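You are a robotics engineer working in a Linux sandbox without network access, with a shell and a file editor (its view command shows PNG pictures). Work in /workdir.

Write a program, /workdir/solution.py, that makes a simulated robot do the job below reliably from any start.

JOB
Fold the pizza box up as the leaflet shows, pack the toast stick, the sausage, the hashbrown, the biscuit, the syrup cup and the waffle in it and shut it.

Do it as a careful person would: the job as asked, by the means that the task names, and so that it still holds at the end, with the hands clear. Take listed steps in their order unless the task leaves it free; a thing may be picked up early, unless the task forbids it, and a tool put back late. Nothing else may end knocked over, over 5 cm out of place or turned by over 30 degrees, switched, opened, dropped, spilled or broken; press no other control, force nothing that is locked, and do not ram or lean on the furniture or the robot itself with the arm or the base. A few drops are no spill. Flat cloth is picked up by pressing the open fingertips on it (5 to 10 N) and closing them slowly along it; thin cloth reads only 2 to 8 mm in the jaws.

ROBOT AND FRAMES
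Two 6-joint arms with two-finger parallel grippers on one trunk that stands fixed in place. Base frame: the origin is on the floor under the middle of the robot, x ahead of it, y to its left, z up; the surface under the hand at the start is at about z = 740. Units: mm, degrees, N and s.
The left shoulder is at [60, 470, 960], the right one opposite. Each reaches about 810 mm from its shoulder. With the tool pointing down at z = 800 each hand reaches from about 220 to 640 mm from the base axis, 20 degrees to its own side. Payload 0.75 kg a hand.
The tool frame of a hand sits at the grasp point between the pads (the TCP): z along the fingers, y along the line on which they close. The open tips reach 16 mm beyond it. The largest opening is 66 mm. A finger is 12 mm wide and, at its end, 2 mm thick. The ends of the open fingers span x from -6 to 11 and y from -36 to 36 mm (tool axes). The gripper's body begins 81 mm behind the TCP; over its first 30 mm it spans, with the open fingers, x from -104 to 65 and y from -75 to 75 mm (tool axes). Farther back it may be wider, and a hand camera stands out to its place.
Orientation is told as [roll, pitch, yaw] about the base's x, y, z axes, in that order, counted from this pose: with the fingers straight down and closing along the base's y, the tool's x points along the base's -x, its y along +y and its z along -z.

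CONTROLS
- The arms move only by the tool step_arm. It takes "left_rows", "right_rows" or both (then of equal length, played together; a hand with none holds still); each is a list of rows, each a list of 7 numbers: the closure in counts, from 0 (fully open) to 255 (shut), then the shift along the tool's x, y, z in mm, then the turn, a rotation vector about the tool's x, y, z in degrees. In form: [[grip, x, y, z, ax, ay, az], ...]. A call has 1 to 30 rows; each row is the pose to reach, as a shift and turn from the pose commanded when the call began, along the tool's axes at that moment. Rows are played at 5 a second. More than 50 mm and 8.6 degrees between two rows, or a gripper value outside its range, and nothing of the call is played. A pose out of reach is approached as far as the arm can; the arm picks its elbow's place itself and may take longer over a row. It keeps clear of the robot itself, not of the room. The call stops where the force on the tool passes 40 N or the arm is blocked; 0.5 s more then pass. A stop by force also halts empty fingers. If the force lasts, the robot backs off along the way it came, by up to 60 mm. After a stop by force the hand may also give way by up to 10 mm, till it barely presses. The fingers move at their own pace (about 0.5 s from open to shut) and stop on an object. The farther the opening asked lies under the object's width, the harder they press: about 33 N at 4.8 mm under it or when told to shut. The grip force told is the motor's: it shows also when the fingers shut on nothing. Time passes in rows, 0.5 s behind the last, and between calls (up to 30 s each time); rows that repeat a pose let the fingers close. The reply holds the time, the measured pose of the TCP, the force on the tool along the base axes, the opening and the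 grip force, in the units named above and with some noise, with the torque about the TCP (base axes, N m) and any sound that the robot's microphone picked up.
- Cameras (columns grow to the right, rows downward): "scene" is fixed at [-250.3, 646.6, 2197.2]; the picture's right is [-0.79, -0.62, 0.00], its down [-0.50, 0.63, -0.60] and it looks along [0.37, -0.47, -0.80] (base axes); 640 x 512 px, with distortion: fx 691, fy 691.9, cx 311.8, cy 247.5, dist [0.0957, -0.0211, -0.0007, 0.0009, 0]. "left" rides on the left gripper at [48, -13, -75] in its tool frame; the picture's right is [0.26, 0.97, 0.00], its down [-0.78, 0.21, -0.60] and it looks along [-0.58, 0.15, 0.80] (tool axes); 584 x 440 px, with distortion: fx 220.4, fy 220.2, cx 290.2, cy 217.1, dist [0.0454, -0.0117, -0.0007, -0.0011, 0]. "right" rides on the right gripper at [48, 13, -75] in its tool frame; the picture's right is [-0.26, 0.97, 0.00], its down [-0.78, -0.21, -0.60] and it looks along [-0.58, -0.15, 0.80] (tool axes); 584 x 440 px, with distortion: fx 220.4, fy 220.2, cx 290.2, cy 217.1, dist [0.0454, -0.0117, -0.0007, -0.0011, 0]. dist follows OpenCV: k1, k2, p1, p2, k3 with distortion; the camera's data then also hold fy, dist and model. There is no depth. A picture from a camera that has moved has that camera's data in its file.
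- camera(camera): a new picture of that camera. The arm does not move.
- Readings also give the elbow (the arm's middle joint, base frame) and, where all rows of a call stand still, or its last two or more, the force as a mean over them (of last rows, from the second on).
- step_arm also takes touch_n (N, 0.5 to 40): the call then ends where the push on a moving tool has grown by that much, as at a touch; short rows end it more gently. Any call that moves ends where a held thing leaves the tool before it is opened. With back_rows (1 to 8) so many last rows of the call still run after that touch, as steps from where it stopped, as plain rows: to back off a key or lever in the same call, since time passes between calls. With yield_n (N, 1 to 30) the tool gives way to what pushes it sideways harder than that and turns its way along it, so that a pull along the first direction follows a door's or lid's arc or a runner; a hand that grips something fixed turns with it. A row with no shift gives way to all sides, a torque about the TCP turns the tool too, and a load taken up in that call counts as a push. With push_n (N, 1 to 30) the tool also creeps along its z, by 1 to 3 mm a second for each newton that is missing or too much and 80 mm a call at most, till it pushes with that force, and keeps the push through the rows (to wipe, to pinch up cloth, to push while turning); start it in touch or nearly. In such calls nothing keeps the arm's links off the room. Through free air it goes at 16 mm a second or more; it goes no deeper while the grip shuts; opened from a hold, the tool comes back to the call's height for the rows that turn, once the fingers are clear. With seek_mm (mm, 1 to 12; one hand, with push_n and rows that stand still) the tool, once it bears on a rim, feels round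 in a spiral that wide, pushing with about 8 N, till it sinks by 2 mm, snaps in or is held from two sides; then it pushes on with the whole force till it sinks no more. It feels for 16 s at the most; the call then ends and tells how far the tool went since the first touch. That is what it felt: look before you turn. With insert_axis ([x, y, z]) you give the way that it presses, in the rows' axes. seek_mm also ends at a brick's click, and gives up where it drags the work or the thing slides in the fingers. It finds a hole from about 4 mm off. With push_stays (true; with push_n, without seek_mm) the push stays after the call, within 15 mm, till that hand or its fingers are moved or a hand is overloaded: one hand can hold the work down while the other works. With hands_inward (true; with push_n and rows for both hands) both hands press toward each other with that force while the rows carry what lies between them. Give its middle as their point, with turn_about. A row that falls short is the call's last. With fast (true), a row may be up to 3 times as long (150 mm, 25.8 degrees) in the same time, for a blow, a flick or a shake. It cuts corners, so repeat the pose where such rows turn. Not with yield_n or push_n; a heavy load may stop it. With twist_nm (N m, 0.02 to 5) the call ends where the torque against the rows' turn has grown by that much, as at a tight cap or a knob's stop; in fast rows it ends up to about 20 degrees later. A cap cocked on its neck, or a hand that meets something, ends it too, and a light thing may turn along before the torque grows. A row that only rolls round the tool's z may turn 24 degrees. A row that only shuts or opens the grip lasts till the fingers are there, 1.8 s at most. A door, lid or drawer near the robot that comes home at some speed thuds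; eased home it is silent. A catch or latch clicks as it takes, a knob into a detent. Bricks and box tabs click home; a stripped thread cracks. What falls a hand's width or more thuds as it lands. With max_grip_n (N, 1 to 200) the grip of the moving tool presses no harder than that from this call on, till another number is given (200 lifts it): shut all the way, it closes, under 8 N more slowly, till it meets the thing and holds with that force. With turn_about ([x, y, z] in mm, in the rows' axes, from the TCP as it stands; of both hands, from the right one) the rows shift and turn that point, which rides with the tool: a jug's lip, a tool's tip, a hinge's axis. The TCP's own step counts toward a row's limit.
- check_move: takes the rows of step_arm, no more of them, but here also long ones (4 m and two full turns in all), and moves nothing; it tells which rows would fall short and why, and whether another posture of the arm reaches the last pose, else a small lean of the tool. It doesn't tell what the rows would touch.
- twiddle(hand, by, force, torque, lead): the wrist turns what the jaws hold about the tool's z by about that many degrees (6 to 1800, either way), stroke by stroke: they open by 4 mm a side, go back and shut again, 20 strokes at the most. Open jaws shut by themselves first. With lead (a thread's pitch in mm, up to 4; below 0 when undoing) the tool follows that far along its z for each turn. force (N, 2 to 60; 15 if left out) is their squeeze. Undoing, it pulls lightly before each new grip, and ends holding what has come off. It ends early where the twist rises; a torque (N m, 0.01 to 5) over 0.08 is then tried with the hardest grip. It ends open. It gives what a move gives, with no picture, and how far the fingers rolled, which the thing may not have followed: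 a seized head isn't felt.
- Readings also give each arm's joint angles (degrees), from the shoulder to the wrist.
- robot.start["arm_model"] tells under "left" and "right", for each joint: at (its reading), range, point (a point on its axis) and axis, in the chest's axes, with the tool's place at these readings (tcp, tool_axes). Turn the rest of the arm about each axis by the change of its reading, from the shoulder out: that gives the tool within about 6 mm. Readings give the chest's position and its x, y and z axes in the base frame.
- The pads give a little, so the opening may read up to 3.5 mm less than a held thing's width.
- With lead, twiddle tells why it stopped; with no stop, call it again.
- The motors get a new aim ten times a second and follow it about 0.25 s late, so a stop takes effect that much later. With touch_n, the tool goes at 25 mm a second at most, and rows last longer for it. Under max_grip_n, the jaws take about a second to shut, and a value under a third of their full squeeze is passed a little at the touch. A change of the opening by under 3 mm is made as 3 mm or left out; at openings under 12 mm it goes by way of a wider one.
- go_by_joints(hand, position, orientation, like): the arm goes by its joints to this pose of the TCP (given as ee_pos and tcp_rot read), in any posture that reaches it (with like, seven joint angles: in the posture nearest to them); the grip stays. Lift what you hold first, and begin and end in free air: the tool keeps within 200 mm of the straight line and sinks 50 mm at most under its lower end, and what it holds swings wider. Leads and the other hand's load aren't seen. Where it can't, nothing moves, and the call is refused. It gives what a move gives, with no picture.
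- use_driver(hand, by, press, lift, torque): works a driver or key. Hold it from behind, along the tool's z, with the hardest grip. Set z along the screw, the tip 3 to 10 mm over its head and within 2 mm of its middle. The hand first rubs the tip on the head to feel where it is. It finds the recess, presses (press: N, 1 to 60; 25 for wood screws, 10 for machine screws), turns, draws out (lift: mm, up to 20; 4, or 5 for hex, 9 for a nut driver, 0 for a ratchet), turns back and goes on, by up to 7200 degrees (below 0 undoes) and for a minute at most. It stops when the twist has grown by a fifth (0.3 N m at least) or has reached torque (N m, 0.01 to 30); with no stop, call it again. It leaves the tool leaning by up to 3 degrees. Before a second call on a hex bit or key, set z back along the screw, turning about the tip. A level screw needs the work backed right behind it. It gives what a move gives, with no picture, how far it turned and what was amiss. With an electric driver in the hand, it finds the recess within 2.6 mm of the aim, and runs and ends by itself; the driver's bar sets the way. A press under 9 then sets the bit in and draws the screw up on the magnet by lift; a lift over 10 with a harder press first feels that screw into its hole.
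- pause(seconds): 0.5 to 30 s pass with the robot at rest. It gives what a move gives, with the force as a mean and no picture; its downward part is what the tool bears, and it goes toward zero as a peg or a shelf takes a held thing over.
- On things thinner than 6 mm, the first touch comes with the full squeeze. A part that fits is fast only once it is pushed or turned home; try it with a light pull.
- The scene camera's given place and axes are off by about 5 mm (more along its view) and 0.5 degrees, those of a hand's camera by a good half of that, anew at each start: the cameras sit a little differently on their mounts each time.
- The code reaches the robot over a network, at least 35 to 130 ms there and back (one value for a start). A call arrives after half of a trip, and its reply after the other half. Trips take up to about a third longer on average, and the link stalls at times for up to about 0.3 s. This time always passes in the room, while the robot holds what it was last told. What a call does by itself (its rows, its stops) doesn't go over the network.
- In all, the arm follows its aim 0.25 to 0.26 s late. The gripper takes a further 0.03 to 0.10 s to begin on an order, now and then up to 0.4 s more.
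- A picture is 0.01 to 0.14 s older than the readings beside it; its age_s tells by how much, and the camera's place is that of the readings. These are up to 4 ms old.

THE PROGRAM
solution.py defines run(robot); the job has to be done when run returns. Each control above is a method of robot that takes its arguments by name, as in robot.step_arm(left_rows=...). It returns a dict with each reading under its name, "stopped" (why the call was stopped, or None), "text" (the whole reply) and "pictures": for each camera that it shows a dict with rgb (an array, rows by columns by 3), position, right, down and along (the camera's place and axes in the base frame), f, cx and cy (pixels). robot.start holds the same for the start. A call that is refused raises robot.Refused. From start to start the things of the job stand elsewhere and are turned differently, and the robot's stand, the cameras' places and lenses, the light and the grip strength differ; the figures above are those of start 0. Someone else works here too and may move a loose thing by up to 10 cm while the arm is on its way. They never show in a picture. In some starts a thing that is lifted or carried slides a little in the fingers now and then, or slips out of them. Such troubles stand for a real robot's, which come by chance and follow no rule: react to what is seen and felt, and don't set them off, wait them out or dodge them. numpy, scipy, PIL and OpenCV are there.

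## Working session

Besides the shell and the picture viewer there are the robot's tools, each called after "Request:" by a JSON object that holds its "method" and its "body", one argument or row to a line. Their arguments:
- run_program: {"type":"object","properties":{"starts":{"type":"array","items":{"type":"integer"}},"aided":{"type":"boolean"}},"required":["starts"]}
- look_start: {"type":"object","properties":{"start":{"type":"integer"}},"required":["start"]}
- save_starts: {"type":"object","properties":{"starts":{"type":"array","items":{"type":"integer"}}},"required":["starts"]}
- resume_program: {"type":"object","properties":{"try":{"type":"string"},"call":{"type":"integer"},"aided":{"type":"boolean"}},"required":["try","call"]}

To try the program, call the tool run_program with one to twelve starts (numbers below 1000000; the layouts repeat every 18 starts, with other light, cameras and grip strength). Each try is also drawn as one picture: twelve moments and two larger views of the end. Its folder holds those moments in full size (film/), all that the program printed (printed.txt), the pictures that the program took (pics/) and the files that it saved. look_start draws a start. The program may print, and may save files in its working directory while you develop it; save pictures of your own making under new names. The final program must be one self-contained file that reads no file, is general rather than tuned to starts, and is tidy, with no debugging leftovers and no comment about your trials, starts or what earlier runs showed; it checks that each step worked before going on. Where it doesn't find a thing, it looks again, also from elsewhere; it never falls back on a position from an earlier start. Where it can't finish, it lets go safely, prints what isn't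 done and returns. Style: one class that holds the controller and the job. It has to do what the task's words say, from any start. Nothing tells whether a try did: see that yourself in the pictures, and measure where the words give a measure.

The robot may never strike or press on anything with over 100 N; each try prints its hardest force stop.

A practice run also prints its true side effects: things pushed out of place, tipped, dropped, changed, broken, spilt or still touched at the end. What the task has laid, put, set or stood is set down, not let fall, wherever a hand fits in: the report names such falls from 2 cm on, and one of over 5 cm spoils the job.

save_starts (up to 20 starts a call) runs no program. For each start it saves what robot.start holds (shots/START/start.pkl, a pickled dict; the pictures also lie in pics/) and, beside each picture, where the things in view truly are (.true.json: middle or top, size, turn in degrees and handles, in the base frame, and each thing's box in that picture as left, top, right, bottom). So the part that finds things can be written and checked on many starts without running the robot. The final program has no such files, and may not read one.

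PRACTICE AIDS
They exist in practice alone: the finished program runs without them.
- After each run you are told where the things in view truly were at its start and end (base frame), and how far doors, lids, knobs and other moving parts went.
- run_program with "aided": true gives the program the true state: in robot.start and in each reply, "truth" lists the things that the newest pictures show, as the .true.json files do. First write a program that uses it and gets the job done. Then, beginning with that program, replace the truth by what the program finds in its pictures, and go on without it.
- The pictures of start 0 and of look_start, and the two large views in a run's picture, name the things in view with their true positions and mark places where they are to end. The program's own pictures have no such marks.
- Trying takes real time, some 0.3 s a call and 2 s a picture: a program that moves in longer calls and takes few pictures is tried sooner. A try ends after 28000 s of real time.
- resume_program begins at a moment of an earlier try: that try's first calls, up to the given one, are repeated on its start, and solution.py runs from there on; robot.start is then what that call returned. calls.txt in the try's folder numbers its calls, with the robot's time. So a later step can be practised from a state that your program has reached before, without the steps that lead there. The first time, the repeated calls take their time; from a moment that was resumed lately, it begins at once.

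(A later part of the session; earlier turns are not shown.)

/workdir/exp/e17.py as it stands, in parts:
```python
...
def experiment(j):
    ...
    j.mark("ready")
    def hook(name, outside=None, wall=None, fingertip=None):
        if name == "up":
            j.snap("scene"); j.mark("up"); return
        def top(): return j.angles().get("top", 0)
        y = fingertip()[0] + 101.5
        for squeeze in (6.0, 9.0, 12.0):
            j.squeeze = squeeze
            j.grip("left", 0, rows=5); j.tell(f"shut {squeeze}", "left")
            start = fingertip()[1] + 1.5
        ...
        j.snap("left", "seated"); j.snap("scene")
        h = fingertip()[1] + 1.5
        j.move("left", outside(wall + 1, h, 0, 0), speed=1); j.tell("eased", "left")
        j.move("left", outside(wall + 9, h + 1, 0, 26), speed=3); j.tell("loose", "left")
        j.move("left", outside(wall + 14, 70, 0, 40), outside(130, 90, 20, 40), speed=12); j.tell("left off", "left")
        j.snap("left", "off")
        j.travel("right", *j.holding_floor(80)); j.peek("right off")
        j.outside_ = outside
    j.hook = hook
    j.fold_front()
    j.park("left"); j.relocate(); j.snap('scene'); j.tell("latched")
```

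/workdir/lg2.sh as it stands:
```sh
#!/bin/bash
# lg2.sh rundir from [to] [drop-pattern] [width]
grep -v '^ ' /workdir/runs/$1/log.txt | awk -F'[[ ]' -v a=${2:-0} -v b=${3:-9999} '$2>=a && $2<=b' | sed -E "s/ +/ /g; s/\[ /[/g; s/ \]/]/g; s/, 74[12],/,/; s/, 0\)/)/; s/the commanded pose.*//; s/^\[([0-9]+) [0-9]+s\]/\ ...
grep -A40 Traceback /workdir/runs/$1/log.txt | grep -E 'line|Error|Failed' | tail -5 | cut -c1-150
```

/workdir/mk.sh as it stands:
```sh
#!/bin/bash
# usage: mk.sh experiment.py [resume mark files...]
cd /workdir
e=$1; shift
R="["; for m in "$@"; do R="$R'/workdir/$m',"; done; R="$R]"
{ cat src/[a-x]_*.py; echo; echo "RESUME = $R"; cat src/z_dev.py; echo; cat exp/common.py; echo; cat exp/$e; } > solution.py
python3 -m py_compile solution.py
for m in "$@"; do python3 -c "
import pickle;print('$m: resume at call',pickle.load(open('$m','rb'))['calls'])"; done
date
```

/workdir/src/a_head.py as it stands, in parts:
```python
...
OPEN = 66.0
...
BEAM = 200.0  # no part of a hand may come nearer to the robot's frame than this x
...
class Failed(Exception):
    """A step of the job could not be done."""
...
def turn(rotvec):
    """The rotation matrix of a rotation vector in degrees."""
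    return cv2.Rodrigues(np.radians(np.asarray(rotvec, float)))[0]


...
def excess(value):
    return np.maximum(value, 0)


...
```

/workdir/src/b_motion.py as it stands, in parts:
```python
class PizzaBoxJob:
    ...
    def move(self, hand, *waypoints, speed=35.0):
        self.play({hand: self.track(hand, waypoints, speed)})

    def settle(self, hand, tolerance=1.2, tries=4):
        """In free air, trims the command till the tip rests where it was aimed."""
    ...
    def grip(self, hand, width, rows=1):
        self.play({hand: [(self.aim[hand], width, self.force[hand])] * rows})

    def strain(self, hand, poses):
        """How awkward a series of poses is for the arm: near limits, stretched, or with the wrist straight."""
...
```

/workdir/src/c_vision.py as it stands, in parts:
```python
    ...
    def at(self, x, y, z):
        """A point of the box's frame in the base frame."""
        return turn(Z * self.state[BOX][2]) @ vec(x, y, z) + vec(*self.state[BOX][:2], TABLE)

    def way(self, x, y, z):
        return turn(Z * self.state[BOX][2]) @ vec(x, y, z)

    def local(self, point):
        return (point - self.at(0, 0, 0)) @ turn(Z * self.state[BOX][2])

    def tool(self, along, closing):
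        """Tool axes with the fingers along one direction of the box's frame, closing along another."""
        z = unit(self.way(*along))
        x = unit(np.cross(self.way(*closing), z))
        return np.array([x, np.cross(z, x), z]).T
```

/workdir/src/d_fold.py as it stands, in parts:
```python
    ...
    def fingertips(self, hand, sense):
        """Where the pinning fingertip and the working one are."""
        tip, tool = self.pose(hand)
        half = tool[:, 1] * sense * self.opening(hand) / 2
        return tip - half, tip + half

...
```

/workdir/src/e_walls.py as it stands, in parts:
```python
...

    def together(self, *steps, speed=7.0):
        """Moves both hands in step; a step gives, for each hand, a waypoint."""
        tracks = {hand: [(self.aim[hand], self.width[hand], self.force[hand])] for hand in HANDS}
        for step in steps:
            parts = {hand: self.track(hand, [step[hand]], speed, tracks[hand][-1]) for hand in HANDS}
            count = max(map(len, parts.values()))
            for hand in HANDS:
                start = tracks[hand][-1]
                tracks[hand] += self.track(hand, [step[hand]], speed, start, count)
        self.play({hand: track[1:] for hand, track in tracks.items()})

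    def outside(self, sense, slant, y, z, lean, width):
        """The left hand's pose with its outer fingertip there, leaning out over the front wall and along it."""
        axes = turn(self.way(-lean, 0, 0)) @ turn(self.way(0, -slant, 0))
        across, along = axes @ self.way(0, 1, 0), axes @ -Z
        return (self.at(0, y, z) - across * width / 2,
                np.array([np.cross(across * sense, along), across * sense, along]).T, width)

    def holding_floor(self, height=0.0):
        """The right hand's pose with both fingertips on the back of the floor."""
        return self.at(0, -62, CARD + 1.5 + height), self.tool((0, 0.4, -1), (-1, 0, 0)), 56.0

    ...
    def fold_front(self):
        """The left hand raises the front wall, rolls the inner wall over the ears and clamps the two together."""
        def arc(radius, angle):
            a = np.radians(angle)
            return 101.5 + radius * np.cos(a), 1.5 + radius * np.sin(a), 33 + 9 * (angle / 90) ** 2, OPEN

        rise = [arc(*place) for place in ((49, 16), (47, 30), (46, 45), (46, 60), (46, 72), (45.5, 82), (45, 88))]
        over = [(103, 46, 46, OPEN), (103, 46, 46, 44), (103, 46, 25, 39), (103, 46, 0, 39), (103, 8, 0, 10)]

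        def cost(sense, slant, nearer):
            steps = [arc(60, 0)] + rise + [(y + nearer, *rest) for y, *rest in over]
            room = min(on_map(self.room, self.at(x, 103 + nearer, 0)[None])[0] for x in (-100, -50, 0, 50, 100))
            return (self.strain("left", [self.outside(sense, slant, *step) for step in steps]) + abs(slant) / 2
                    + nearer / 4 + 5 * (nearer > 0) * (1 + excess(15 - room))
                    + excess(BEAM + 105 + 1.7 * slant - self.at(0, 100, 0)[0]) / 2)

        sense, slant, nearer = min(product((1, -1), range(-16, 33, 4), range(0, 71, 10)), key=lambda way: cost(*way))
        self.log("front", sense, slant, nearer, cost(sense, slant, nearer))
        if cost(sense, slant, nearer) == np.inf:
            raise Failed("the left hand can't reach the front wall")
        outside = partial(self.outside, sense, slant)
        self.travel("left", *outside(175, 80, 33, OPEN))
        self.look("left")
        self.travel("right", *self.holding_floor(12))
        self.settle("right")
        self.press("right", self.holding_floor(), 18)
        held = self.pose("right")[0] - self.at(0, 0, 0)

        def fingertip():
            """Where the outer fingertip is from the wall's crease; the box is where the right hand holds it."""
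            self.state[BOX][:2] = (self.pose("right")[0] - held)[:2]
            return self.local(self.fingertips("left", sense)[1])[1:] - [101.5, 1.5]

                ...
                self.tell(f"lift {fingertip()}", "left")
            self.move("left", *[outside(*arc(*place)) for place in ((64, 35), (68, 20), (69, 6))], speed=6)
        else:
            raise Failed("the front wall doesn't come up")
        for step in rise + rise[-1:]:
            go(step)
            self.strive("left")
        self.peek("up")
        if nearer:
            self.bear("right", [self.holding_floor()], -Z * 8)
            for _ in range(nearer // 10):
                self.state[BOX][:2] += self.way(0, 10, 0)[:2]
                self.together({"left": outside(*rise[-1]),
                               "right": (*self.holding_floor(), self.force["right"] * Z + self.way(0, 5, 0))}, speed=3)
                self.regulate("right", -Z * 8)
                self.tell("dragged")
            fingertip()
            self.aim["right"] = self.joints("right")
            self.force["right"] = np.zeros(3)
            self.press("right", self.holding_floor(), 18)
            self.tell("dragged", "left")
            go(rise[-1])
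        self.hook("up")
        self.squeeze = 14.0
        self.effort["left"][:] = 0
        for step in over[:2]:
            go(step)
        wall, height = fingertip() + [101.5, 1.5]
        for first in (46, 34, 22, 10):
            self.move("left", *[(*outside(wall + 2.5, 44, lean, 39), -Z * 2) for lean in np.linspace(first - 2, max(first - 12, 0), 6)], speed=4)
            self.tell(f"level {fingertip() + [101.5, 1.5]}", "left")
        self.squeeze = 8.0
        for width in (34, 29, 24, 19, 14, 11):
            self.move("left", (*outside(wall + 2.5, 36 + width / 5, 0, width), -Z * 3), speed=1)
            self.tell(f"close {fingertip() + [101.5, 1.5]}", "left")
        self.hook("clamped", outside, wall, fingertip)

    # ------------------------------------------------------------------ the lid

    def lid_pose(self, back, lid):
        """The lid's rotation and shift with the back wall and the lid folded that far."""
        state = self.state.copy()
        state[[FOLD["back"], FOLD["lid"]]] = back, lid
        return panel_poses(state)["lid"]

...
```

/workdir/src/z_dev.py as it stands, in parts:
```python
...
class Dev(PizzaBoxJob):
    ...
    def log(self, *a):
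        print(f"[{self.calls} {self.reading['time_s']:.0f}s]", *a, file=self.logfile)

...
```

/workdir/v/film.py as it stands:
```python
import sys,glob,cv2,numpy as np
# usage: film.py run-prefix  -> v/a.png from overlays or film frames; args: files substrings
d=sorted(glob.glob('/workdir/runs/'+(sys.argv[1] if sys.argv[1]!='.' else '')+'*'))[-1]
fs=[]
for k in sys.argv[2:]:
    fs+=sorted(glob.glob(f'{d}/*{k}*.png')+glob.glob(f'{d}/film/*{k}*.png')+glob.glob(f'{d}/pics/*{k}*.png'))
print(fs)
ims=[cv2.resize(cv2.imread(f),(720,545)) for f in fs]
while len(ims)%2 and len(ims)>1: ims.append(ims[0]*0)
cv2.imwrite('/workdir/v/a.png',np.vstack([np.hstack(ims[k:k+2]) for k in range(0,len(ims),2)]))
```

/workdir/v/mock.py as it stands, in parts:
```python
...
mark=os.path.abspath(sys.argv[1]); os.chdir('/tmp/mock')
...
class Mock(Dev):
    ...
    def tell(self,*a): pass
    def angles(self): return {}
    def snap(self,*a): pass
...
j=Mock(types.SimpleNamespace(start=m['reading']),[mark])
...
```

Request:
{"method": "resume_program", "body": {
  "try": "050_start12",
  "call": 483,
  "aided": true
}}

```text
start 12: the program ran to its end; ended at 1366 s after 149 calls; force stops 0; side effects: none; picture: runs/060_start12/film.png
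truly, at the start (base frame, mm): pizza box middle [543.0, -251.0, 741.0], turned -175.0 degrees; toast stick middle [453.0, 91.0, 762.0], turned -35.0 degrees; pizza box inside top [543.0, -253.0, 743.0], turned -175.0 degrees; sausage middle [481.0, 145.0, 762.0], turned -40.0 degrees; hashbrown middle [501.0, 230.0, 760.0], turned 51.0 degrees; biscuit middle [573.0, 176.0, 764.0], turned -37.0 degrees; syrup cup middle [558.0, 306.0, 763.0], turned -37.0 degrees; waffle middle [625.0, 246.0, 760.0], turned -34.0 degrees; pizza box right front ear middle [410.0, -134.0, 741.0], turned to -0.0 degrees (shut 90.0, open 0.0); serving board middle [522.0, 183.0, 746.0], turned -37.0 degrees; pizza box inner wall middle [528.0, -64.0, 741.0], turned to -0.0 degrees (shut 90.0, open 0.0); pizza box wall top middle [531.0, -94.0, 741.0], turned to -0.0 degrees (shut 90.0, open 0.0); pizza box front wall middle [533.0, -123.0, 741.0], turned to -0.0 degrees (shut 90.0, open 0.0); pizza box right side middle [420.0, -261.0, 741.0], turned to 0.0 degrees (shut 90.0, open 0.0); pizza box left front ear middle [656.0, -114.0, 741.0], turned to -0.0 degrees (shut 90.0, open 0.0); pizza box right back ear middle [431.0, -388.0, 741.0], turned to 0.0 degrees (shut 90.0, open 0.0)
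truly, at the end (base frame, mm): pizza box middle [400.0, -61.0, 748.0], turned 173.0 degrees; toast stick middle [463.0, 93.0, 762.0], turned -33.0 degrees; pizza box inside top [400.0, -62.0, 750.0], turned 173.0 degrees; sausage middle [489.0, 147.0, 762.0], turned -38.0 degrees; hashbrown middle [507.0, 233.0, 760.0], turned 53.0 degrees; biscuit middle [580.0, 181.0, 764.0], turned -35.0 degrees; syrup cup middle [561.0, 311.0, 763.0], turned -35.0 degrees; waffle middle [630.0, 253.0, 760.0], turned -32.0 degrees; pizza box left back ear middle [455.0, -176.0, 775.0], turned to 73.6 degrees (shut 90.0, open 0.0); pizza box left side middle [497.0, -74.0, 777.0], turned to 85.8 degrees (shut 90.0, open 0.0); pizza box right back ear middle [314.0, -159.0, 773.0], turned to 71.7 degrees (shut 90.0, open 0.0); pizza box back wall middle [384.0, -188.0, 745.0], turned to 0.9 degrees (shut 90.0, open 0.0); pizza box inner wall middle [412.0, 47.0, 808.0], turned to 71.2 degrees (shut 90.0, open 0.0); pizza box left front ear middle [481.0, 30.0, 782.0], turned to 84.1 degrees (shut 90.0, open 0.0); pizza box right side middle [300.0, -49.0, 772.0], turned to 82.8 degrees (shut 90.0, open 0.0); pizza box wall top middle [416.0, 71.0, 798.0], turned to 38.5 degrees (shut 90.0, open 0.0)
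truly, parts that move: pizza box right front ear turns from 90 (shut) to 0 (open) degrees: -0 at the start, -0 to 101.2 on the way, 89.7 at the end; pizza box inner wall turns from 90 (shut) to 0 (open) degrees: -0 at the start, -0 to 121.6 on the way, 71.2 at the end; pizza box wall top turns from 90 (shut) to 0 (open) degrees: -0 at the start, -0 to 68.3 on the way, 38.5 at the end; pizza box front wall turns from 90 (shut) to 0 (open) degrees: -0 at the start, -0 to 92 on the way, 51.6 at the end; pizza box right side turns from 90 (shut) to 0 (open) degrees: 0 at the start, 0 to 89.7 on the way, 82.8 at the end; pizza box left front ear turns from 90 (shut) to 0 (open) degrees: -0 at the start, -0 to 101.3 on the way, 84.1 at the end; pizza box right back ear turns from 90 (shut) to 0 (open) degrees: 0 at the start, 0 to 72 on the way, 71.7 at the end; pizza box lid flap turns from 90 (shut) to 0 (open) degrees: 96.7 at the start, 96.5 to 96.7 on the way, 96.5 at the end
```

```bash
cd /workdir && grep " front [-0-9]" runs/060_start12/log.txt; ./lg2.sh 060_start12 566 640 'NBE|FBE|FW|NW|flap|back|lid|NFE|FFE' 200 | grep -v feel; ls runs/060_start12/ov*
```

```text
[535 1168s] front 1 8 0 19.06479496584718
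566 go [142. 25. 34. 66.] [144.9 22.] err [0.8 2.5 -3.3] w 66.0 gf 0.1 F [0.1 -0.1 -3.2] (353,-131,4) inner=44 top=25 front=29
567 go [134. 34. 35. 66.] [136.1 31.7] err [1. 2. -2.4] w 66.0 gf 0.1 F [-0.5 2.2 -2.] (353,-131,4) inner=44 top=25 front=43
568 go [124. 41. 37. 66.] [126.6 38.8] err [1. 1.9 -2.7] w 66.0 gf 0.1 F [0.1 0.7 -4.6] (353,-131,4) inner=44 top=25 front=56
569 go [116. 45. 39. 66.] [116.6 45.9] err [0.7 0.8 0.6] w 66.0 gf 0.1 F [1.8 1.6 -4.2] (353,-131,4) inner=44 top=25 front=72
570 go [108. 47. 40. 66.] [105.4 51.3] err [0.5 -2.2 5.] w 66.0 gf 0.1 F [-0.3 2. -2.4] (353,-131,4) inner=44 top=25 front=88
571 go [103. 46. 42. 66.] [102.1 51.5] err [0.9 -0.8 5.2] w 66.0 gf 0.3 F [-1.9 4.9 1.8] (353,-131,4) inner=44 top=24 front=91
572 go [103. 46. 42. 66.] [101.1 51.4] err [0.7 -1.5 5.2] w 66.0 gf 0.0 F [-0.4 5.6 4.3] (353,-131,4) inner=44 top=24 front=92
572 up err [2.6 0. -0.2] w 56.4 gf 0.0 F [1.8 -1. 18.8] (353,-131,4) inner=44 top=24 front=92
573 MARK up call 573
574 go [103. 46. 46. 66.] [103.7 46.8] err [3.6 0.7 0.8] w 66.0 gf 0.1 F [-1.4 2.1 0.9] (353,-131,4) inner=44 top=24 front=85
575 go [103 46 46 44] [103.9 45.7] err [3.9 0.7 -0.] w 44.6 gf 0.5 F [0.8 -0.2 -0.2] (353,-131,4) inner=52 top=30 front=83
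576 level [109.3 43.7] err [4.9 2.7 -0.3] w 39.4 gf 0.7 F [1. 1.8 2.5] (353,-131,4) inner=58 top=32 front=87
577 level [108.3 47.9] err [6.3 1.8 4.1] w 39.4 gf 0.2 F [0.7 1.6 2.7] (353,-131,4) inner=60 top=32 front=92
578 level [105.7 53.6] err [7.7 -0.9 9.8] w 39.1 gf 0.0 F [0.4 1.5 7.2] (353,-131,4) inner=67 top=30 front=92
579 level [105.9 56.5] err [7.7 -0.7 12.8] w 39.1 gf 0.0 F [0.7 1.4 13.6] (354,-131,4) inner=76 top=28 front=91
580 close [105.9 55.5] err [7.6 -1.9 13.1] w 36.9 gf 6.2 F [-2.2 5.6 9.6] (354,-131,4) inner=79 top=28 front=91
581 close [107.6 50.2] err [7.4 -0.2 8.6] w 31.9 gf 4.1 F [0.3 2.5 5.3] (354,-131,4) inner=85 top=37 front=89
582 close [107.4 48.6] err [7.6 -1. 8.] w 27.9 gf 6.9 F [1.6 -0.6 5.8] (354,-131,4) inner=92 top=37 front=89
583 close [108.1 47.8] err [7.4 -2.1 8.3] w 26.7 gf 5.9 F [0.4 2.3 3.7] (354,-131,4) inner=95 top=38 front=88
584 close [107.8 47.3] err [6.8 -3.3 8.7] w 23.6 gf 5.9 F [1.9 -1.7 4.3] (353,-131,4) inner=99 top=38 front=88
585 close [107.5 46.7] err [6.7 -4.6 8.8] w 22.3 gf 6.4 F [2.8 -3.9 4.2] (353,-131,4) inner=101 top=38 front=89
586 shut 6.0 err [6.5 -4.3 8.6] w 22.0 gf 5.7 F [2.7 -5. 5.1] (353,-131,4) inner=102 top=38 front=89
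587 stroke 7 [107.7 45.3] err [-0.8 -5.2 -0.1] w 19.2 gf 4.6 F [1.1 -5.2 0.9] (349,-127,6) inner=108 top=41 front=89
588 stroke 10 [109.7 43.5] err [-1.4 -5.3 -0.6] w 18.0 gf 4.5 F [3.4 -10.4 1.2] (346,-125,6) inner=113 top=44 front=89
589 stroke 13 [110.2 41.5] err [-1.1 -4.3 -0.8] w 14.9 gf 3.9 F [2.3 -5.4 2.9] (346,-124,7) inner=119 top=48 front=90
590 stroke 16 [109.3 37.3] err [-2.4 -3.8 -3.2] w 11.5 gf 4.9 F [1.6 -5.5 3.7] (346,-124,7) inner=122 top=55 front=90
591 shut 9.0 err [-2.9 -4.1 -3.5] w 9.3 gf 8.7 F [2.4 -8.4 5.5] (345,-124,7) inner=120 top=58 front=90
592 stroke 11 [107.4 35.4] err [-2.8 -4.6 -0.5] w 9.0 gf 7.2 F [1.2 -4.9 2.9] (345,-124,7) inner=119 top=60 front=90
593 stroke 14 [107.7 32.3] err [-2.8 -4.3 -2.] w 9.0 gf 7.4 F [1. -5.6 5.] (345,-124,7) inner=119 top=61 front=90
594 stroke 17 [107.3 24.8] err [-3.6 -4.6 -6.4] w 9.0 gf 7.5 F [4.8 -13.5 5.8] (345,-124,7) inner=119 top=61 front=90
595 shut 12.0 err [-3.7 -4.5 -6.4] w 9.0 gf 11.4 F [3.9 -13.8 6.4] (345,-124,7) inner=119 top=61 front=90
596 stroke 15 [107.5 23.7] err [-3.1 -4.5 -0.] w 9.0 gf 11.5 F [0.3 -2.1 8.8] (345,-124,7) inner=119 top=61 front=90
597 stroke 18 [107.4 20.1] err [-3.4 -4.6 -2.6] w 9.0 gf 11.0 F [3. -7.9 12.1] (345,-124,7) inner=118 top=61 front=90
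598 stroke 21 [107.5 14.] err [-3.7 -4.4 -5.1] w 9.0 gf 10.9 F [3.3 -8.5 8.8] (345,-124,7) inner=118 top=61 front=90
600 soft err [-3.8 -4.7 -0.] w 9.3 gf 5.7 F [0.3 -3.8 -0.5] (345,-124,7) inner=118 top=61 front=90
607 over 80 55 -1 err [1.1 0.2 0.4] w 0.0 gf 6.5 F [0.9 -0.2 -1.5] (344,-122,5) inner=118 top=61 front=90 near=88 far=88
610 press 0 err [3.4 1.7 5.7] w 0.0 gf 6.9 F [0.1 -0.4 3.] (345,-121,5) inner=118 top=61 front=90 near=88 far=88
611 press 4 err [3.3 1.1 5.5] w 0.0 gf 6.7 F [-0.4 0. 4.3] (345,-121,5) inner=118 top=61 front=90 near=88 far=88
612 press 8 err [3.3 1.1 5.3] w 0.0 gf 6.8 F [0.8 1.5 7.3] (345,-121,5) inner=118 top=61 front=90 near=88 far=88
613 press 12 err [3.3 1.1 5.2] w 0.0 gf 6.8 F [1.4 0.1 11.3] (345,-121,5) inner=118 top=61 front=90 near=88 far=88
614 press 16 err [3.3 0.9 5.] w 0.0 gf 7.0 F [2.1 1.6 13.9] (345,-121,5) inner=118 top=62 front=90 near=88 far=88
615 press 20 err [3.5 0.9 4.6] w 0.0 gf 6.8 F [2.3 2.4 15.9] (345,-121,5) inner=116 top=63 front=90 near=88 far=88
616 press 25 err [3.4 0.5 4.1] w 0.0 gf 6.1 F [2.1 2.6 19.6] (345,-121,5) inner=114 top=66 front=90 near=88 far=88
617 off err [-1. -2.5 -1.1] w 0.0 gf 6.3 F [-1.1 -1. -0.8] (344,-120,5) inner=112 top=68 front=90 near=88 far=88
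624 eased err [-10.6 -8.3 -0.5] w 10.8 gf 4.9 F [0.4 -4.8 -0.2] (387,-63,-8) inner=113 top=67 front=90 near=88 far=88
625 loose err [-5.4 -3.5 0.2] w 26.4 gf 0.2 F [-1.5 0.4 0.4] (384,-56,-13) inner=109 top=57 front=89 near=88 far=88
626 left off err [0.3 -1. -3.] w 38.4 gf 0.1 F [0. -1. -0.9] (400,-61,748,-7,2) inner=71 top=38 front=52 far=86
628 right off err [-0.2 -0.6 0.7] w 56.1 gf 0.1 F [0. 0.4 -0.6] (400,-61,748,-7,2) inner=71 top=38 front=52 far=86
631 look right 92/0 d [-1.5 -0.8 -1.3] 
632 latched err [-0.4 -0.1 1.9] w 65.1 gf 0.1 F [1.4 0.8 0.2] (400,-61,748,-7,2) inner=71 top=38 near=83 far=86
632 MARK end call 632
runs/060_start12/ov_0487_look.png
runs/060_start12/ov_0495_look.png
runs/060_start12/ov_0501_look.png
runs/060_start12/ov_0507_look.png
runs/060_start12/ov_0513_look.png
runs/060_start12/ov_0523_look.png
runs/060_start12/ov_0535_look.png
runs/060_start12/ov_0537_look.png
runs/060_start12/ov_0573_scene.png
runs/060_start12/ov_0608_over.png
runs/060_start12/ov_0609_scene.png
runs/060_start12/ov_0619_seated.png
runs/060_start12/ov_0620_scene.png
runs/060_start12/ov_0627_off.png
runs/060_start12/ov_0631_look.png
runs/060_start12/ov_0632_scene.png
```

```bash
cd /workdir && python3 - <<'E'
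import cv2,numpy as np
d='runs/060_start12/'
a=cv2.imread(d+'ov_0608_over.png'); b=cv2.imread(d+'ov_0609_scene.png'); c=cv2.imread(d+'ov_0619_seated.png')
b=b[500:1000,150:814]
cv2.imwrite('v/a.png',np.vstack([np.hstack([cv2.resize(a,(800,603)),cv2.resize(c,(800,603))]),np.hstack([cv2.resize(b,(800,603)),np.zeros((603,800,3),np.uint8)])]))
E
```

```text
(no output)
```

View /workdir/v/a.png

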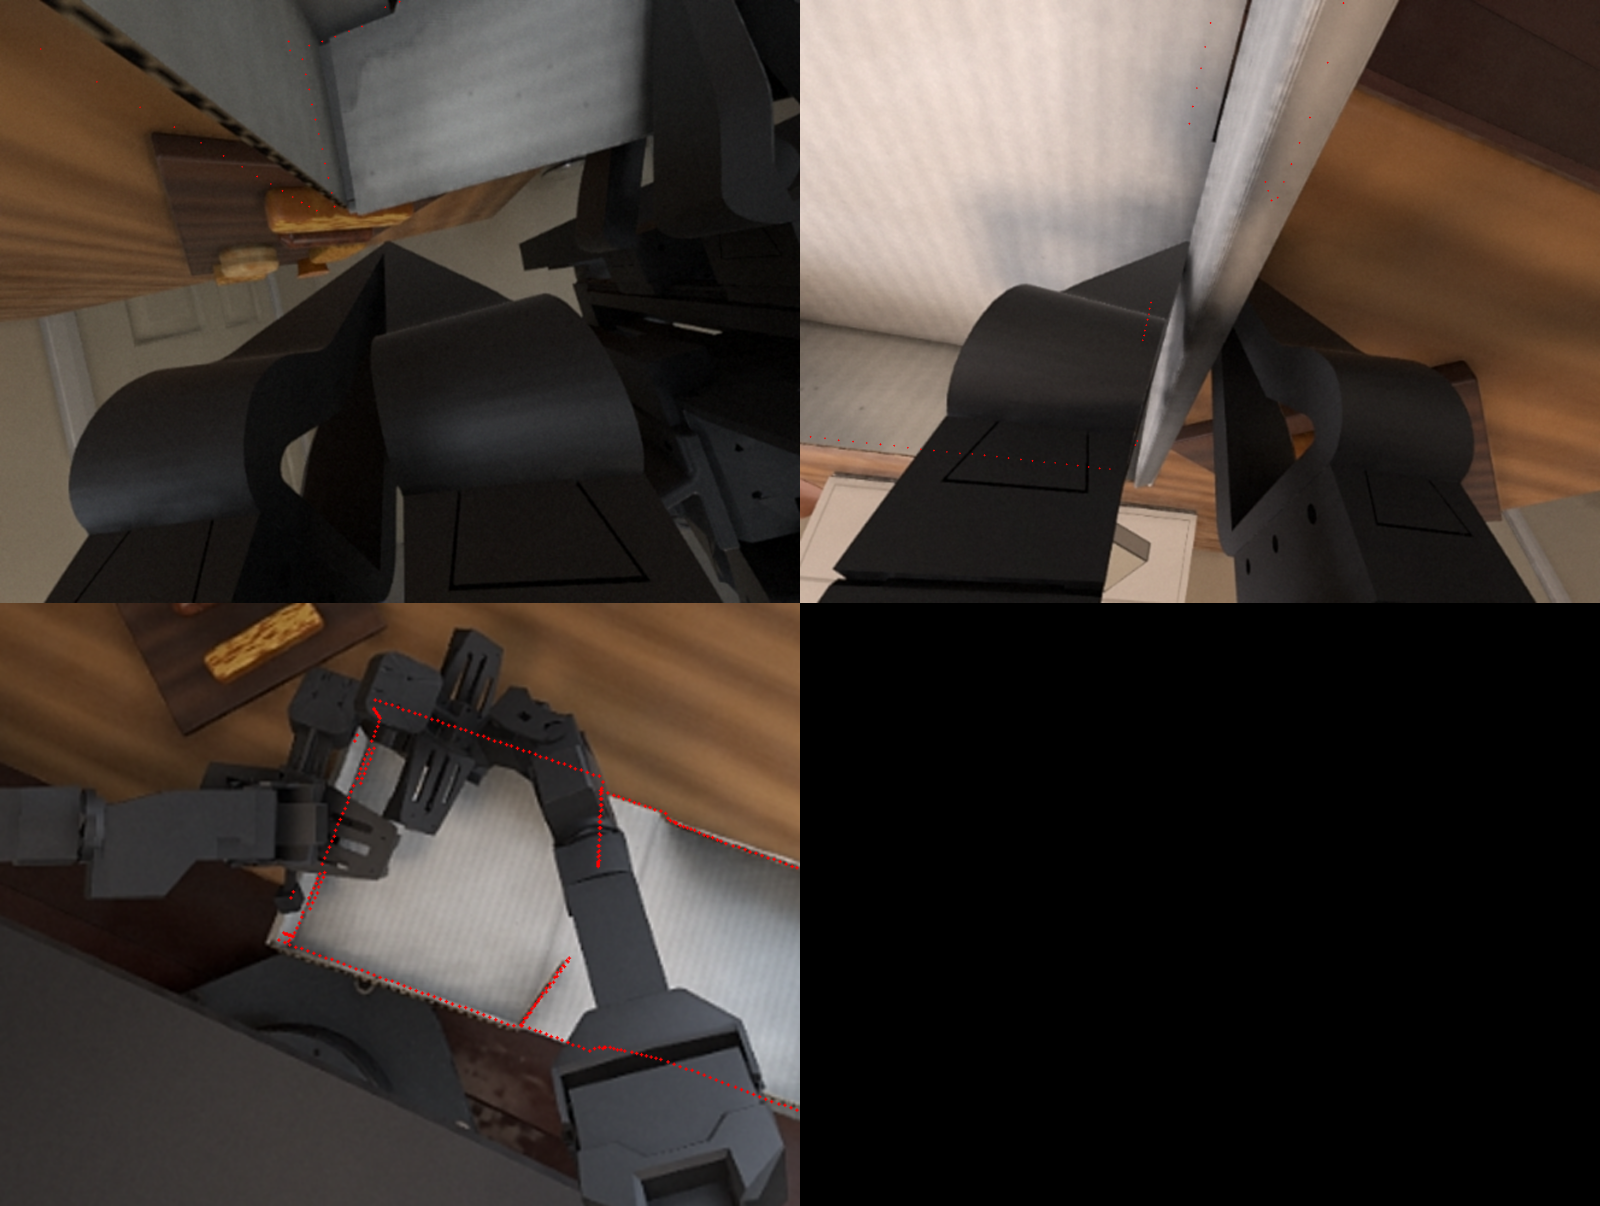

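```bash
cd /workdir && cp -r src src_old6 && python3 - <<'E'
s=open('src/e_walls.py').read()
a=s.index('        over = [(103, 46, 46, OPEN)'); b=s.index('        outside = partial(')
s=s[:a]+'''        over = [(103, 39, 45, OPEN), (103, 32, 48, OPEN)] + [(103, 32, 48, width) for width in (48, 40, 34, 29, 25)]

        def cost(sense, slant):
            return (self.strain("left", [self.outside(sense, slant, *step) for step in [arc(60, 0)] + rise + over])
                    + abs(slant) / 2 + excess(BEAM + 105 + 1.7 * slant - self.at(0, 100, 0)[0]) / 2)

        sense, slant = min(product((1, -1), range(-16, 25, 4)), key=lambda way: cost(*way))
        self.log("front", sense, slant, cost(sense, slant))
        if cost(sense, slant) == np.inf:
            raise Failed("the left hand can't reach the front wall")
'''+s[b:]
a=s.index('        if nearer:\n'); b=s.index('    # ------------------------------------------------------------------ the lid')
s=s[:a]+'''        self.hook("up")
        self.squeeze = 16.0
        self.effort["left"][:] = 0
        for step, down in zip(over, (3, 4, 3, 4, 6, 8, 10)):
            fingertip()
            self.move("left", (*outside(*step), self.way(0, -4, -down)), speed=2)
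            self.tell(f"over {step} {fingertip() + [101.5, 1.5]}", "left")
        self.hook("pinched")

        def pushing(y, z):
            return self.at(0, y - 3.7, z), turn(self.way(42, 0, 0)) @ self.tool(-Z, -X), 40.0

        self.move("right", self.holding_floor(4), speed=3)
        self.tell("let go", "left")
        self.move("right", self.holding_floor(55), pushing(58, 56), speed=14)
        self.settle("right")
        for y, z in ((62, 38), (70, 28), (80, 21), (90, 17), (94, 16)):
            self.move("right", (*pushing(y, z), self.way(0, 1, 0) * np.interp(y, [60, 94], [0, 5])), speed=4)
            self.tell(f"push {y} {z}")
        self.hook("pushed", outside, pushing)

'''+s[b:]
a=s.index('    def together('); b=s.index('    def outside(')
s=s[:a]+s[b:]
open('src/e_walls.py','w').write(s)
s=open('exp/e17.py').read()
a=s.index('    def hook(name'); b=s.index('    j.hook = hook')
s=s[:a]+'''    def hook(name, outside=None, pushing=None):
        if name == "up":
            j.snap("scene"); j.mark("up"); return
        if name == "pinched":
            j.snap("left", "pinched"); j.snap("scene"); return
        j.snap("right", "pushed"); j.snap("scene"); j.mark("pushed")
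        def top(): return j.angles().get("top", 0)
        def tips(): return [j.local(p)[1:] for p in j.fingertips("left", 1)]
        j.squeeze = 200.0
        pose = outside(103, 32, 48, 22)[:2]
        for push in (10, 14, 18, 22, 26, 30, 32, 32, 32, 32, 32):
            try:
                j.move("left", (*pose, 0, j.way(0, -4, -push)), speed=1); j.grip("left", 0, rows=5)
            except Failed as e:
                j.log(e); break
            j.tell(f"press {push} {tips()}", "left")
            if top() > 87: break
        j.snap("left", "seated"); j.snap("right", "seated"); j.snap("scene")
        j.move("left", (*pose, 0, j.way(0, -3, -3)), speed=1); j.tell("eased", "left")
        j.move("right", pushing(80, 20), speed=4); j.tell("right back")
        j.move("right", pushing(30, 60), speed=14); j.tell("right off")
        j.move("left", outside(108, 32, 48, 45), speed=4); j.tell("loose", "left")
        j.move("left", outside(135, 75, 45, 50), speed=12); j.tell("left off", "left")
'''+s[b:]
open('exp/e17.py','w').write(s)
E
./mk.sh e17.py runs/050_start12/mark_flap.pkl && timeout 500 python3 v/mock.py runs/050_start12/mark_flap.pkl; tail -5 /tmp/mock/log.txt | cut -c1-200
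```

```text
runs/050_start12/mark_flap.pkl: resume at call 483
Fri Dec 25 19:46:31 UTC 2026
calls 580 time 1240
[507 1107s] place [0. 0. 0.] 11 11 now 11 room 17
[517 1131s] MARK ready call 517
[517 1131s] front 1 0 0.1553124417297247
[537 1166s] MARK up call 537
[551 1189s] MARK pushed call 551
```

Request:
{"method": "resume_program", "body": {
  "try": "050_start12",
  "call": 483,
  "aided": true
}}

```text
start 12: the program ran to its end; ended at 1318 s after 145 calls; force stops 0; side effects: none; picture: runs/061_start12/film.png
truly, at the start (base frame, mm): pizza box middle [543.0, -251.0, 741.0], turned -175.0 degrees; toast stick middle [453.0, 91.0, 762.0], turned -35.0 degrees; pizza box inside top [543.0, -253.0, 743.0], turned -175.0 degrees; sausage middle [481.0, 145.0, 762.0], turned -40.0 degrees; hashbrown middle [501.0, 230.0, 760.0], turned 51.0 degrees; biscuit middle [573.0, 176.0, 764.0], turned -37.0 degrees; syrup cup middle [558.0, 306.0, 763.0], turned -37.0 degrees; waffle middle [625.0, 246.0, 760.0], turned -34.0 degrees; pizza box right front ear middle [410.0, -134.0, 741.0], turned to -0.0 degrees (shut 90.0, open 0.0); serving board middle [522.0, 183.0, 746.0], turned -37.0 degrees; pizza box inner wall middle [528.0, -64.0, 741.0], turned to -0.0 degrees (shut 90.0, open 0.0); pizza box wall top middle [531.0, -94.0, 741.0], turned to -0.0 degrees (shut 90.0, open 0.0); pizza box front wall middle [533.0, -123.0, 741.0], turned to -0.0 degrees (shut 90.0, open 0.0); pizza box right side middle [420.0, -261.0, 741.0], turned to 0.0 degrees (shut 90.0, open 0.0); pizza box left front ear middle [656.0, -114.0, 741.0], turned to -0.0 degrees (shut 90.0, open 0.0); pizza box right back ear middle [431.0, -388.0, 741.0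], turned to 0.0 degrees (shut 90.0, open 0.0)
truly, at the end (base frame, mm): pizza box middle [351.0, -144.0, 742.0], turned 178.0 degrees; toast stick middle [453.0, 91.0, 762.0], turned -35.0 degrees; pizza box inside top [351.0, -145.0, 743.0], turned 178.0 degrees; sausage middle [481.0, 145.0, 762.0], turned -40.0 degrees; hashbrown middle [501.0, 230.0, 760.0], turned 51.0 degrees; biscuit middle [573.0, 176.0, 764.0], turned -37.0 degrees; syrup cup middle [558.0, 306.0, 763.0], turned -37.0 degrees; waffle middle [625.0, 246.0, 760.0], turned -34.0 degrees; pizza box left back ear middle [415.0, -253.0, 769.0], turned to 73.7 degrees (shut 90.0, open 0.0); pizza box right back ear middle [277.0, -248.0, 769.0], turned to 71.7 degrees (shut 90.0, open 0.0); pizza box left side middle [448.0, -148.0, 768.0], turned to 89.0 degrees (shut 90.0, open 0.0); pizza box back wall middle [346.0, -272.0, 742.0], turned to -0.3 degrees (shut 90.0, open 0.0); pizza box right side middle [254.0, -140.0, 768.0], turned to 89.0 degrees (shut 90.0, open 0.0); pizza box wall top middle [355.0, -45.0, 795.0], turned to 86.0 degrees (shut 90.0, open 0.0); pizza box inner wall middle [354.0, -49.0, 769.0], turned to 93.2 degrees (shut 90.0, open 0.0); pizza box front wall middle [355.0, -42.0, 768.0], turned to 89.5 degrees (shut 90.0, open 0.0)
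truly, parts that move: pizza box right front ear turns from 90 (shut) to 0 (open) degrees: -0 at the start, -0 to 97.2 on the way, 89.6 at the end; pizza box inner wall turns from 90 (shut) to 0 (open) degrees: -0 at the start, -0 to 119.2 on the way, 93.2 at the end; pizza box wall top turns from 90 (shut) to 0 (open) degrees: -0 at the start, -0 to 87 on the way, 86 at the end; pizza box front wall turns from 90 (shut) to 0 (open) degrees: -0 at the start, -0 to 91.7 on the way, 89.5 at the end; pizza box right side turns from 90 (shut) to 0 (open) degrees: 0 at the start, 0 to 90 on the way, 89 at the end; pizza box left front ear turns from 90 (shut) to 0 (open) degrees: -0 at the start, -0 to 98.9 on the way, 89.6 at the end; pizza box right back ear turns from 90 (shut) to 0 (open) degrees: 0 at the start, 0 to 72 on the way, 71.7 at the end; pizza box lid flap turns from 90 (shut) to 0 (open) degrees: 96.7 at the start, 96.5 to 96.7 on the way, 96.5 at the end
```

```bash
cd /workdir && grep " front [-0-9]" runs/061_start12/log.txt; ./lg2.sh 061_start12 572 640 'NBE|FBE|FW|NW|flap|back|lid|NFE|FFE' 220 | grep -v feel | sed 's/array//g'; python3 v/film.py 061 pinched seated 0628_look >/dev/null; ls runs/061_start12/ov*
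```

```text
[535 1167s] front 1 0 1.1621454475205801
572 over (103,39,45,66.0) [104.5 35.6] err [-1.5 1.4 -3.5] w 66.0 gf 0.2 F [2.7 1.2 0.1] (362,-141,-2) inner=45 top=25 front=87
573 over (103,32,48,66.0) [104.1 27.5] err [-2.3 0.9 -4.6] w 66.0 gf 0.1 F [1.8 2.3 -0.8] (362,-141,-2) inner=49 top=26 front=87
574 over (103,32,48,48) [102.7 29.5] err [-2.4 -0.1 -2.9] w 47.1 gf 2.3 F [1.5 0.5 0.3] (362,-141,-2) inner=59 top=27 front=90
575 NOTE ['stopped in row 4 (left hand): the held thing left the tool; 
576 over (103,32,48,40) [103. 30.9] err [-1.2 -0.1 -0.9] w 40.6 gf 1.4 F [1.3 0.5 3.6] (362,-141,-2) inner=63 top=31 front=91
577 over (103,32,48,34) [102.7 31.6] err [-1.1 -0.9 0.2] w 35.6 gf 6.7 F [1.2 5.4 8.1] (362,-141,-2) inner=77 top=26 front=90
578 over (103,32,48,29) [103.3 31.8] err [-0.8 -1.2 1.3] w 32.9 gf 12.2 F [-1.4 4.5 10.] (362,-142,-2) inner=85 top=26 front=88
579 over (103,32,48,25) [103.4 31.4] err [-0.8 -1.9 2.2] w 32.2 gf 12.1 F [-0.1 3.5 12.6] (362,-142,-2) inner=88 top=26 front=88
582 let go err [-1. -1.4 1.5] w 30.7 gf 12.4 F [1.4 2.4 9.5] (362,-142,-2) inner=91 top=27 front=88
588 push 62 38 err [2. 0.7 0.2] w 38.8 gf 0.1 F [0.2 -0.3 -0.4] (362,-143,744,-2,1) inner=100 top=33 front=88 near=84 far=84
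589 push 70 28 err [1.7 0.2 1.4] w 38.8 gf 0.1 F [-1. -2.4 0.] (362,-143,743,-2,1) inner=102 top=35 front=89 near=85 far=85
590 push 80 21 err [4.8 -2.2 3.6] w 39.1 gf 0.9 F [-1.3 -7.9 1.7] (365,-139,-2,1) inner=108 top=40 front=89 near=86 far=86
591 push 90 17 err [8. -3.7 3.9] w 39.1 gf 0.6 F [-0.9 -8.5 0.6] (368,-136,743,-2,1) inner=112 top=45 front=89 near=86 far=86
592 push 94 16 err [8.2 -3.1 2.] w 38.8 gf 0.0 F [0.9 -5.6 1.7] (368,-136,743,-2,1) inner=117 top=49 front=90 near=87 far=87
594 MARK pushed call 594
596 press 10 [([92.3,46.9]),([108.9,28.9])] err [4.7 5. -2.3] w 24.5 gf 20.9 F [-1.7 7.6 9.7] (368,-137,747,-2,3) inner=119 top=54 front=90 near=88 back=-2 far=88
598 press 14 [([92.2,46.7]),([108.6,28.9])] err [4.8 4.8 -2.4] w 24.2 gf 20.0 F [-0. 6.6 12.3] (368,-137,748,-2,4) inner=119 top=56 front=90 near=88 back=-2 far=88
600 press 18 [([93.2,45.9]),([108.9,28.9])] err [5. 5.4 -2.8] w 23.2 gf 22.0 F [-1.2 7.8 17.2] (369,-138,751,-2,6) inner=113 top=65 front=90 near=88 back=-2 far=88
602 press 22 [([93.9,44.7]),([108.8,28.5])] err [5.1 5.7 -3.6] w 22.0 gf 19.3 F [0.3 7.6 18.9] (369,-139,756,-1,8) inner=106 top=74 front=90 near=88 back=-3 far=88
603 NOTE ['heard: click,click']
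604 press 26 [([98.6,38.4]),([109.6,26.6])] err [5.2 8.4 -7.7] w 16.1 gf 21.3 F [-0.7 6.9 20.9] (369,-137,781,-1,23) inner=98 top=82 front=90 near=89 back=-3 far=89
606 press 30 [([98.3,38.2]),([109.4,26.4])] err [4.9 8.2 -7.9] w 16.1 gf 22.0 F [-0.8 6.2 25.8] (368,-138,782,-1,24) inner=97 top=83 front=90 near=89 back=-3 far=89
608 press 32 [([98.2,37.6]),([109.1,25.8])] err [4.6 8. -8.5] w 16.1 gf 22.0 F [0.1 6.2 27.6] (368,-138,782,-1,24) inner=97 top=84 front=90 near=89 back=-3 far=89
610 press 32 [([98. ,37.2]),([108.9,25.4])] err [4.2 7.8 -8.9] w 16.1 gf 21.9 F [1.7 6.6 27.8] (368,-138,782,-1,24) inner=96 top=84 front=90 near=89 back=-3 far=89
612 press 32 [([98. ,37.1]),([108.9,25.3])] err [3.8 7.8 -9.] w 16.1 gf 21.9 F [-0.4 5.5 26.4] (367,-138,783,-1,24) inner=95 top=85 front=90 near=89 back=-3 far=89
614 press 32 [([97.9,36.8]),([108.8,25.])] err [3.5 7.7 -9.3] w 16.1 gf 22.5 F [-0.2 5.9 28.1] (367,-138,783,-1,24) inner=95 top=86 front=90 near=89 back=-3 far=89
616 press 32 [([97.4,36.7]),([108.4,24.9])] err [3. 7.3 -9.4] w 16.1 gf 21.9 F [0.2 6. 25.9] (367,-138,783,-1,24) inner=94 top=87 front=90 near=89 back=-3 far=89
620 eased err [1.8 7.1 -9.8] w 15.8 gf 21.5 F [2. 3.2 -0.6] (366,-137,783,-1,25) inner=94 top=87 front=90 near=89 far=89
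621 right back err [-6.6 8.2 4.1] w 38.8 gf 0.1 F [-1.7 3. 2.1] (357,-145,784,0,25) inner=93 top=86 front=89 near=89 far=89
622 right off err [-2.8 1.9 -0.1] w 38.8 gf 0.0 F [-0.6 1.5 0.7] (350,-148,790,-2,28) inner=93 top=86 front=90 near=89 far=89
623 loose err [-4.7 -1.6 -2.2] w 44.6 gf 0.0 F [0.7 -0.1 -0.2] (351,-144,-2) inner=93 top=86 front=90 near=89 far=89
624 left off err [-3.1 0.2 -3.6] w 50.5 gf 0.0 F [0.3 0.5 -0.7] (351,-144,-2) inner=93 top=86 front=90 near=89 far=89
627 look right 137/0 d [-4.4 -2.2 -0.7] 
628 latched err [-0.9 -5. -2.8] w 64.8 gf 0.0 F [0.9 0.7 -0.9] (351,-144,-2) inner=93 top=86 front=90 near=89 far=89
628 MARK end call 628
runs/061_start12/ov_0487_look.png
runs/061_start12/ov_0495_look.png
runs/061_start12/ov_0501_look.png
runs/061_start12/ov_0507_look.png
runs/061_start12/ov_0513_look.png
runs/061_start12/ov_0523_look.png
runs/061_start12/ov_0535_look.png
runs/061_start12/ov_0537_look.png
runs/061_start12/ov_0571_scene.png
runs/061_start12/ov_0580_pinched.png
runs/061_start12/ov_0581_scene.png
runs/061_start12/ov_0593_pushed.png
runs/061_start12/ov_0594_scene.png
runs/061_start12/ov_0617_seated.png
runs/061_start12/ov_0618_seated.png
runs/061_start12/ov_0619_scene.png
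runs/061_start12/ov_0627_look.png
runs/061_start12/ov_0628_scene.png
```

```bash
cd /workdir && ./lg2.sh 057_start12 599 660 'NFE|FFE|near|far' 220 | sed -E 's/ err \[[^]]*\]//; s/ w [0-9.]+ gf [0-9.]+//'; python3 v/film.py 057 0634_scene 09_1366 08_1313 > /dev/null
```

```text
603 wing held F [0.7 0.3 0.] (358,-115,0) inner=70 top=31 front=50 flap=96 FW=91
604 swing (8,8) F [1.9 -0.2 -0.5] (359,-112,743,-1,1) inner=70 top=31 front=50 lid=8 flap=96 FW=90
605 swing (16,16) F [0.4 -0.3 -0.5] (359,-111,744,-1,2) inner=70 top=31 front=50 lid=17 flap=96 FW=90
606 swing (26,25) F [-2. -0.2 -1.4] (358,-106,747,-1,3) inner=70 top=31 front=50 lid=33 flap=96 FW=90
607 swing (36,34) F [-0.4 0.2 1.] (358,-101,750,-1,5) inner=69 top=31 front=50 lid=51 flap=96 FW=90
608 swing (46,42) F [-2. -2.4 -0.3] (358,-98,752,-1,6) inner=69 top=31 front=49 lid=68 FW=90 FBE=74
612 lid free F [0.4 0.3 -1.5] (358,-106,0) inner=69 top=31 front=49 FW=90 FBE=74
613 sync [358. -109. -0.6] {'NFE': 81,'inner': 69,'top': 31,'front': 49,'FFE': 83,'FW': 90,'FBE': 74,'far': 85}
617 push (12,10,160,62) F [-1. 0.2 -0.4] (361,-159,0) inner=71 top=32 front=15 lid=40 flap=96 NW=100
618 push (25,20,155,62) F [-1. -0.5 -0.3] (361,-157,759,0,10) inner=70 top=31 front=25 lid=44 flap=96 NW=100
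619 push (40,28,150,60) F [1.5 -0.9 -1.5] (361,-149,785,0,26) inner=70 top=31 front=35 lid=44 NW=100 FW=90
620 push (58,28,110,56) F [0.5 -2.8 1.6] (362,-131,806,0,39) inner=79 top=35 front=40 lid=38 back=2 FBE=74
621 push (75,25,65,52) F [1. -1.9 0.3] (368,-133,778,0,21) inner=95 top=45 front=25 NBE=89 back=85 FBE=88
622 push (88,28,55,46) F [0.4 -4. 1.8] (370,-117,773,0,18) inner=110 top=48 front=25 NBE=120 back=98 FBE=123
623 push (90,40,55,38) F [-0.2 -5.2 3.6] (372,-103,770,-1,16) inner=115 top=49 front=28 NBE=124 back=98 FBE=126
624 push (90,50,55,30) F [-0.5 -0.2 -1.2] (370,-75,0) inner=108 top=44 front=28 lid=44 NW=96 back=76
625 push (90,60,58,24) F [-1.3 -0.7 0.7] (370,-75,0) inner=108 top=44 front=28 NBE=95 lid=48 back=80
626 push (90,70,62,18) F [-0.3 -1. 0.9] (370,-75,0) inner=108 top=44 front=28 NBE=92 lid=54 back=85
627 push (90,80,70,12) F [0.6 -0.9 1.4] (370,-75,0) inner=108 top=44 front=28 lid=61 flap=97 back=90
628 push (90,88,80,8) F [-1.2 -3.5 5.3] (371,-73,0) inner=108 top=43 front=31 lid=70 flap=111 back=93
630 pressed F [-1.2 -3.6 9.] (374,-59,0) inner=105 top=40 front=34 lid=72 flap=132 back=93
632 released F [-0.6 0.4 -0.7] (374,-60,-1) inner=105 top=41 front=31 lid=70 flap=113 back=89
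633 released F [1.7 2.2 0.8] (373,-60,-1) inner=104 top=41 front=31 lid=70 flap=112 NW=96
634 end F [1.7 2.2 0.8] (373,-60,-1) inner=104 top=41 front=31 lid=70 flap=112 NW=96
634 MARK end call 634
```

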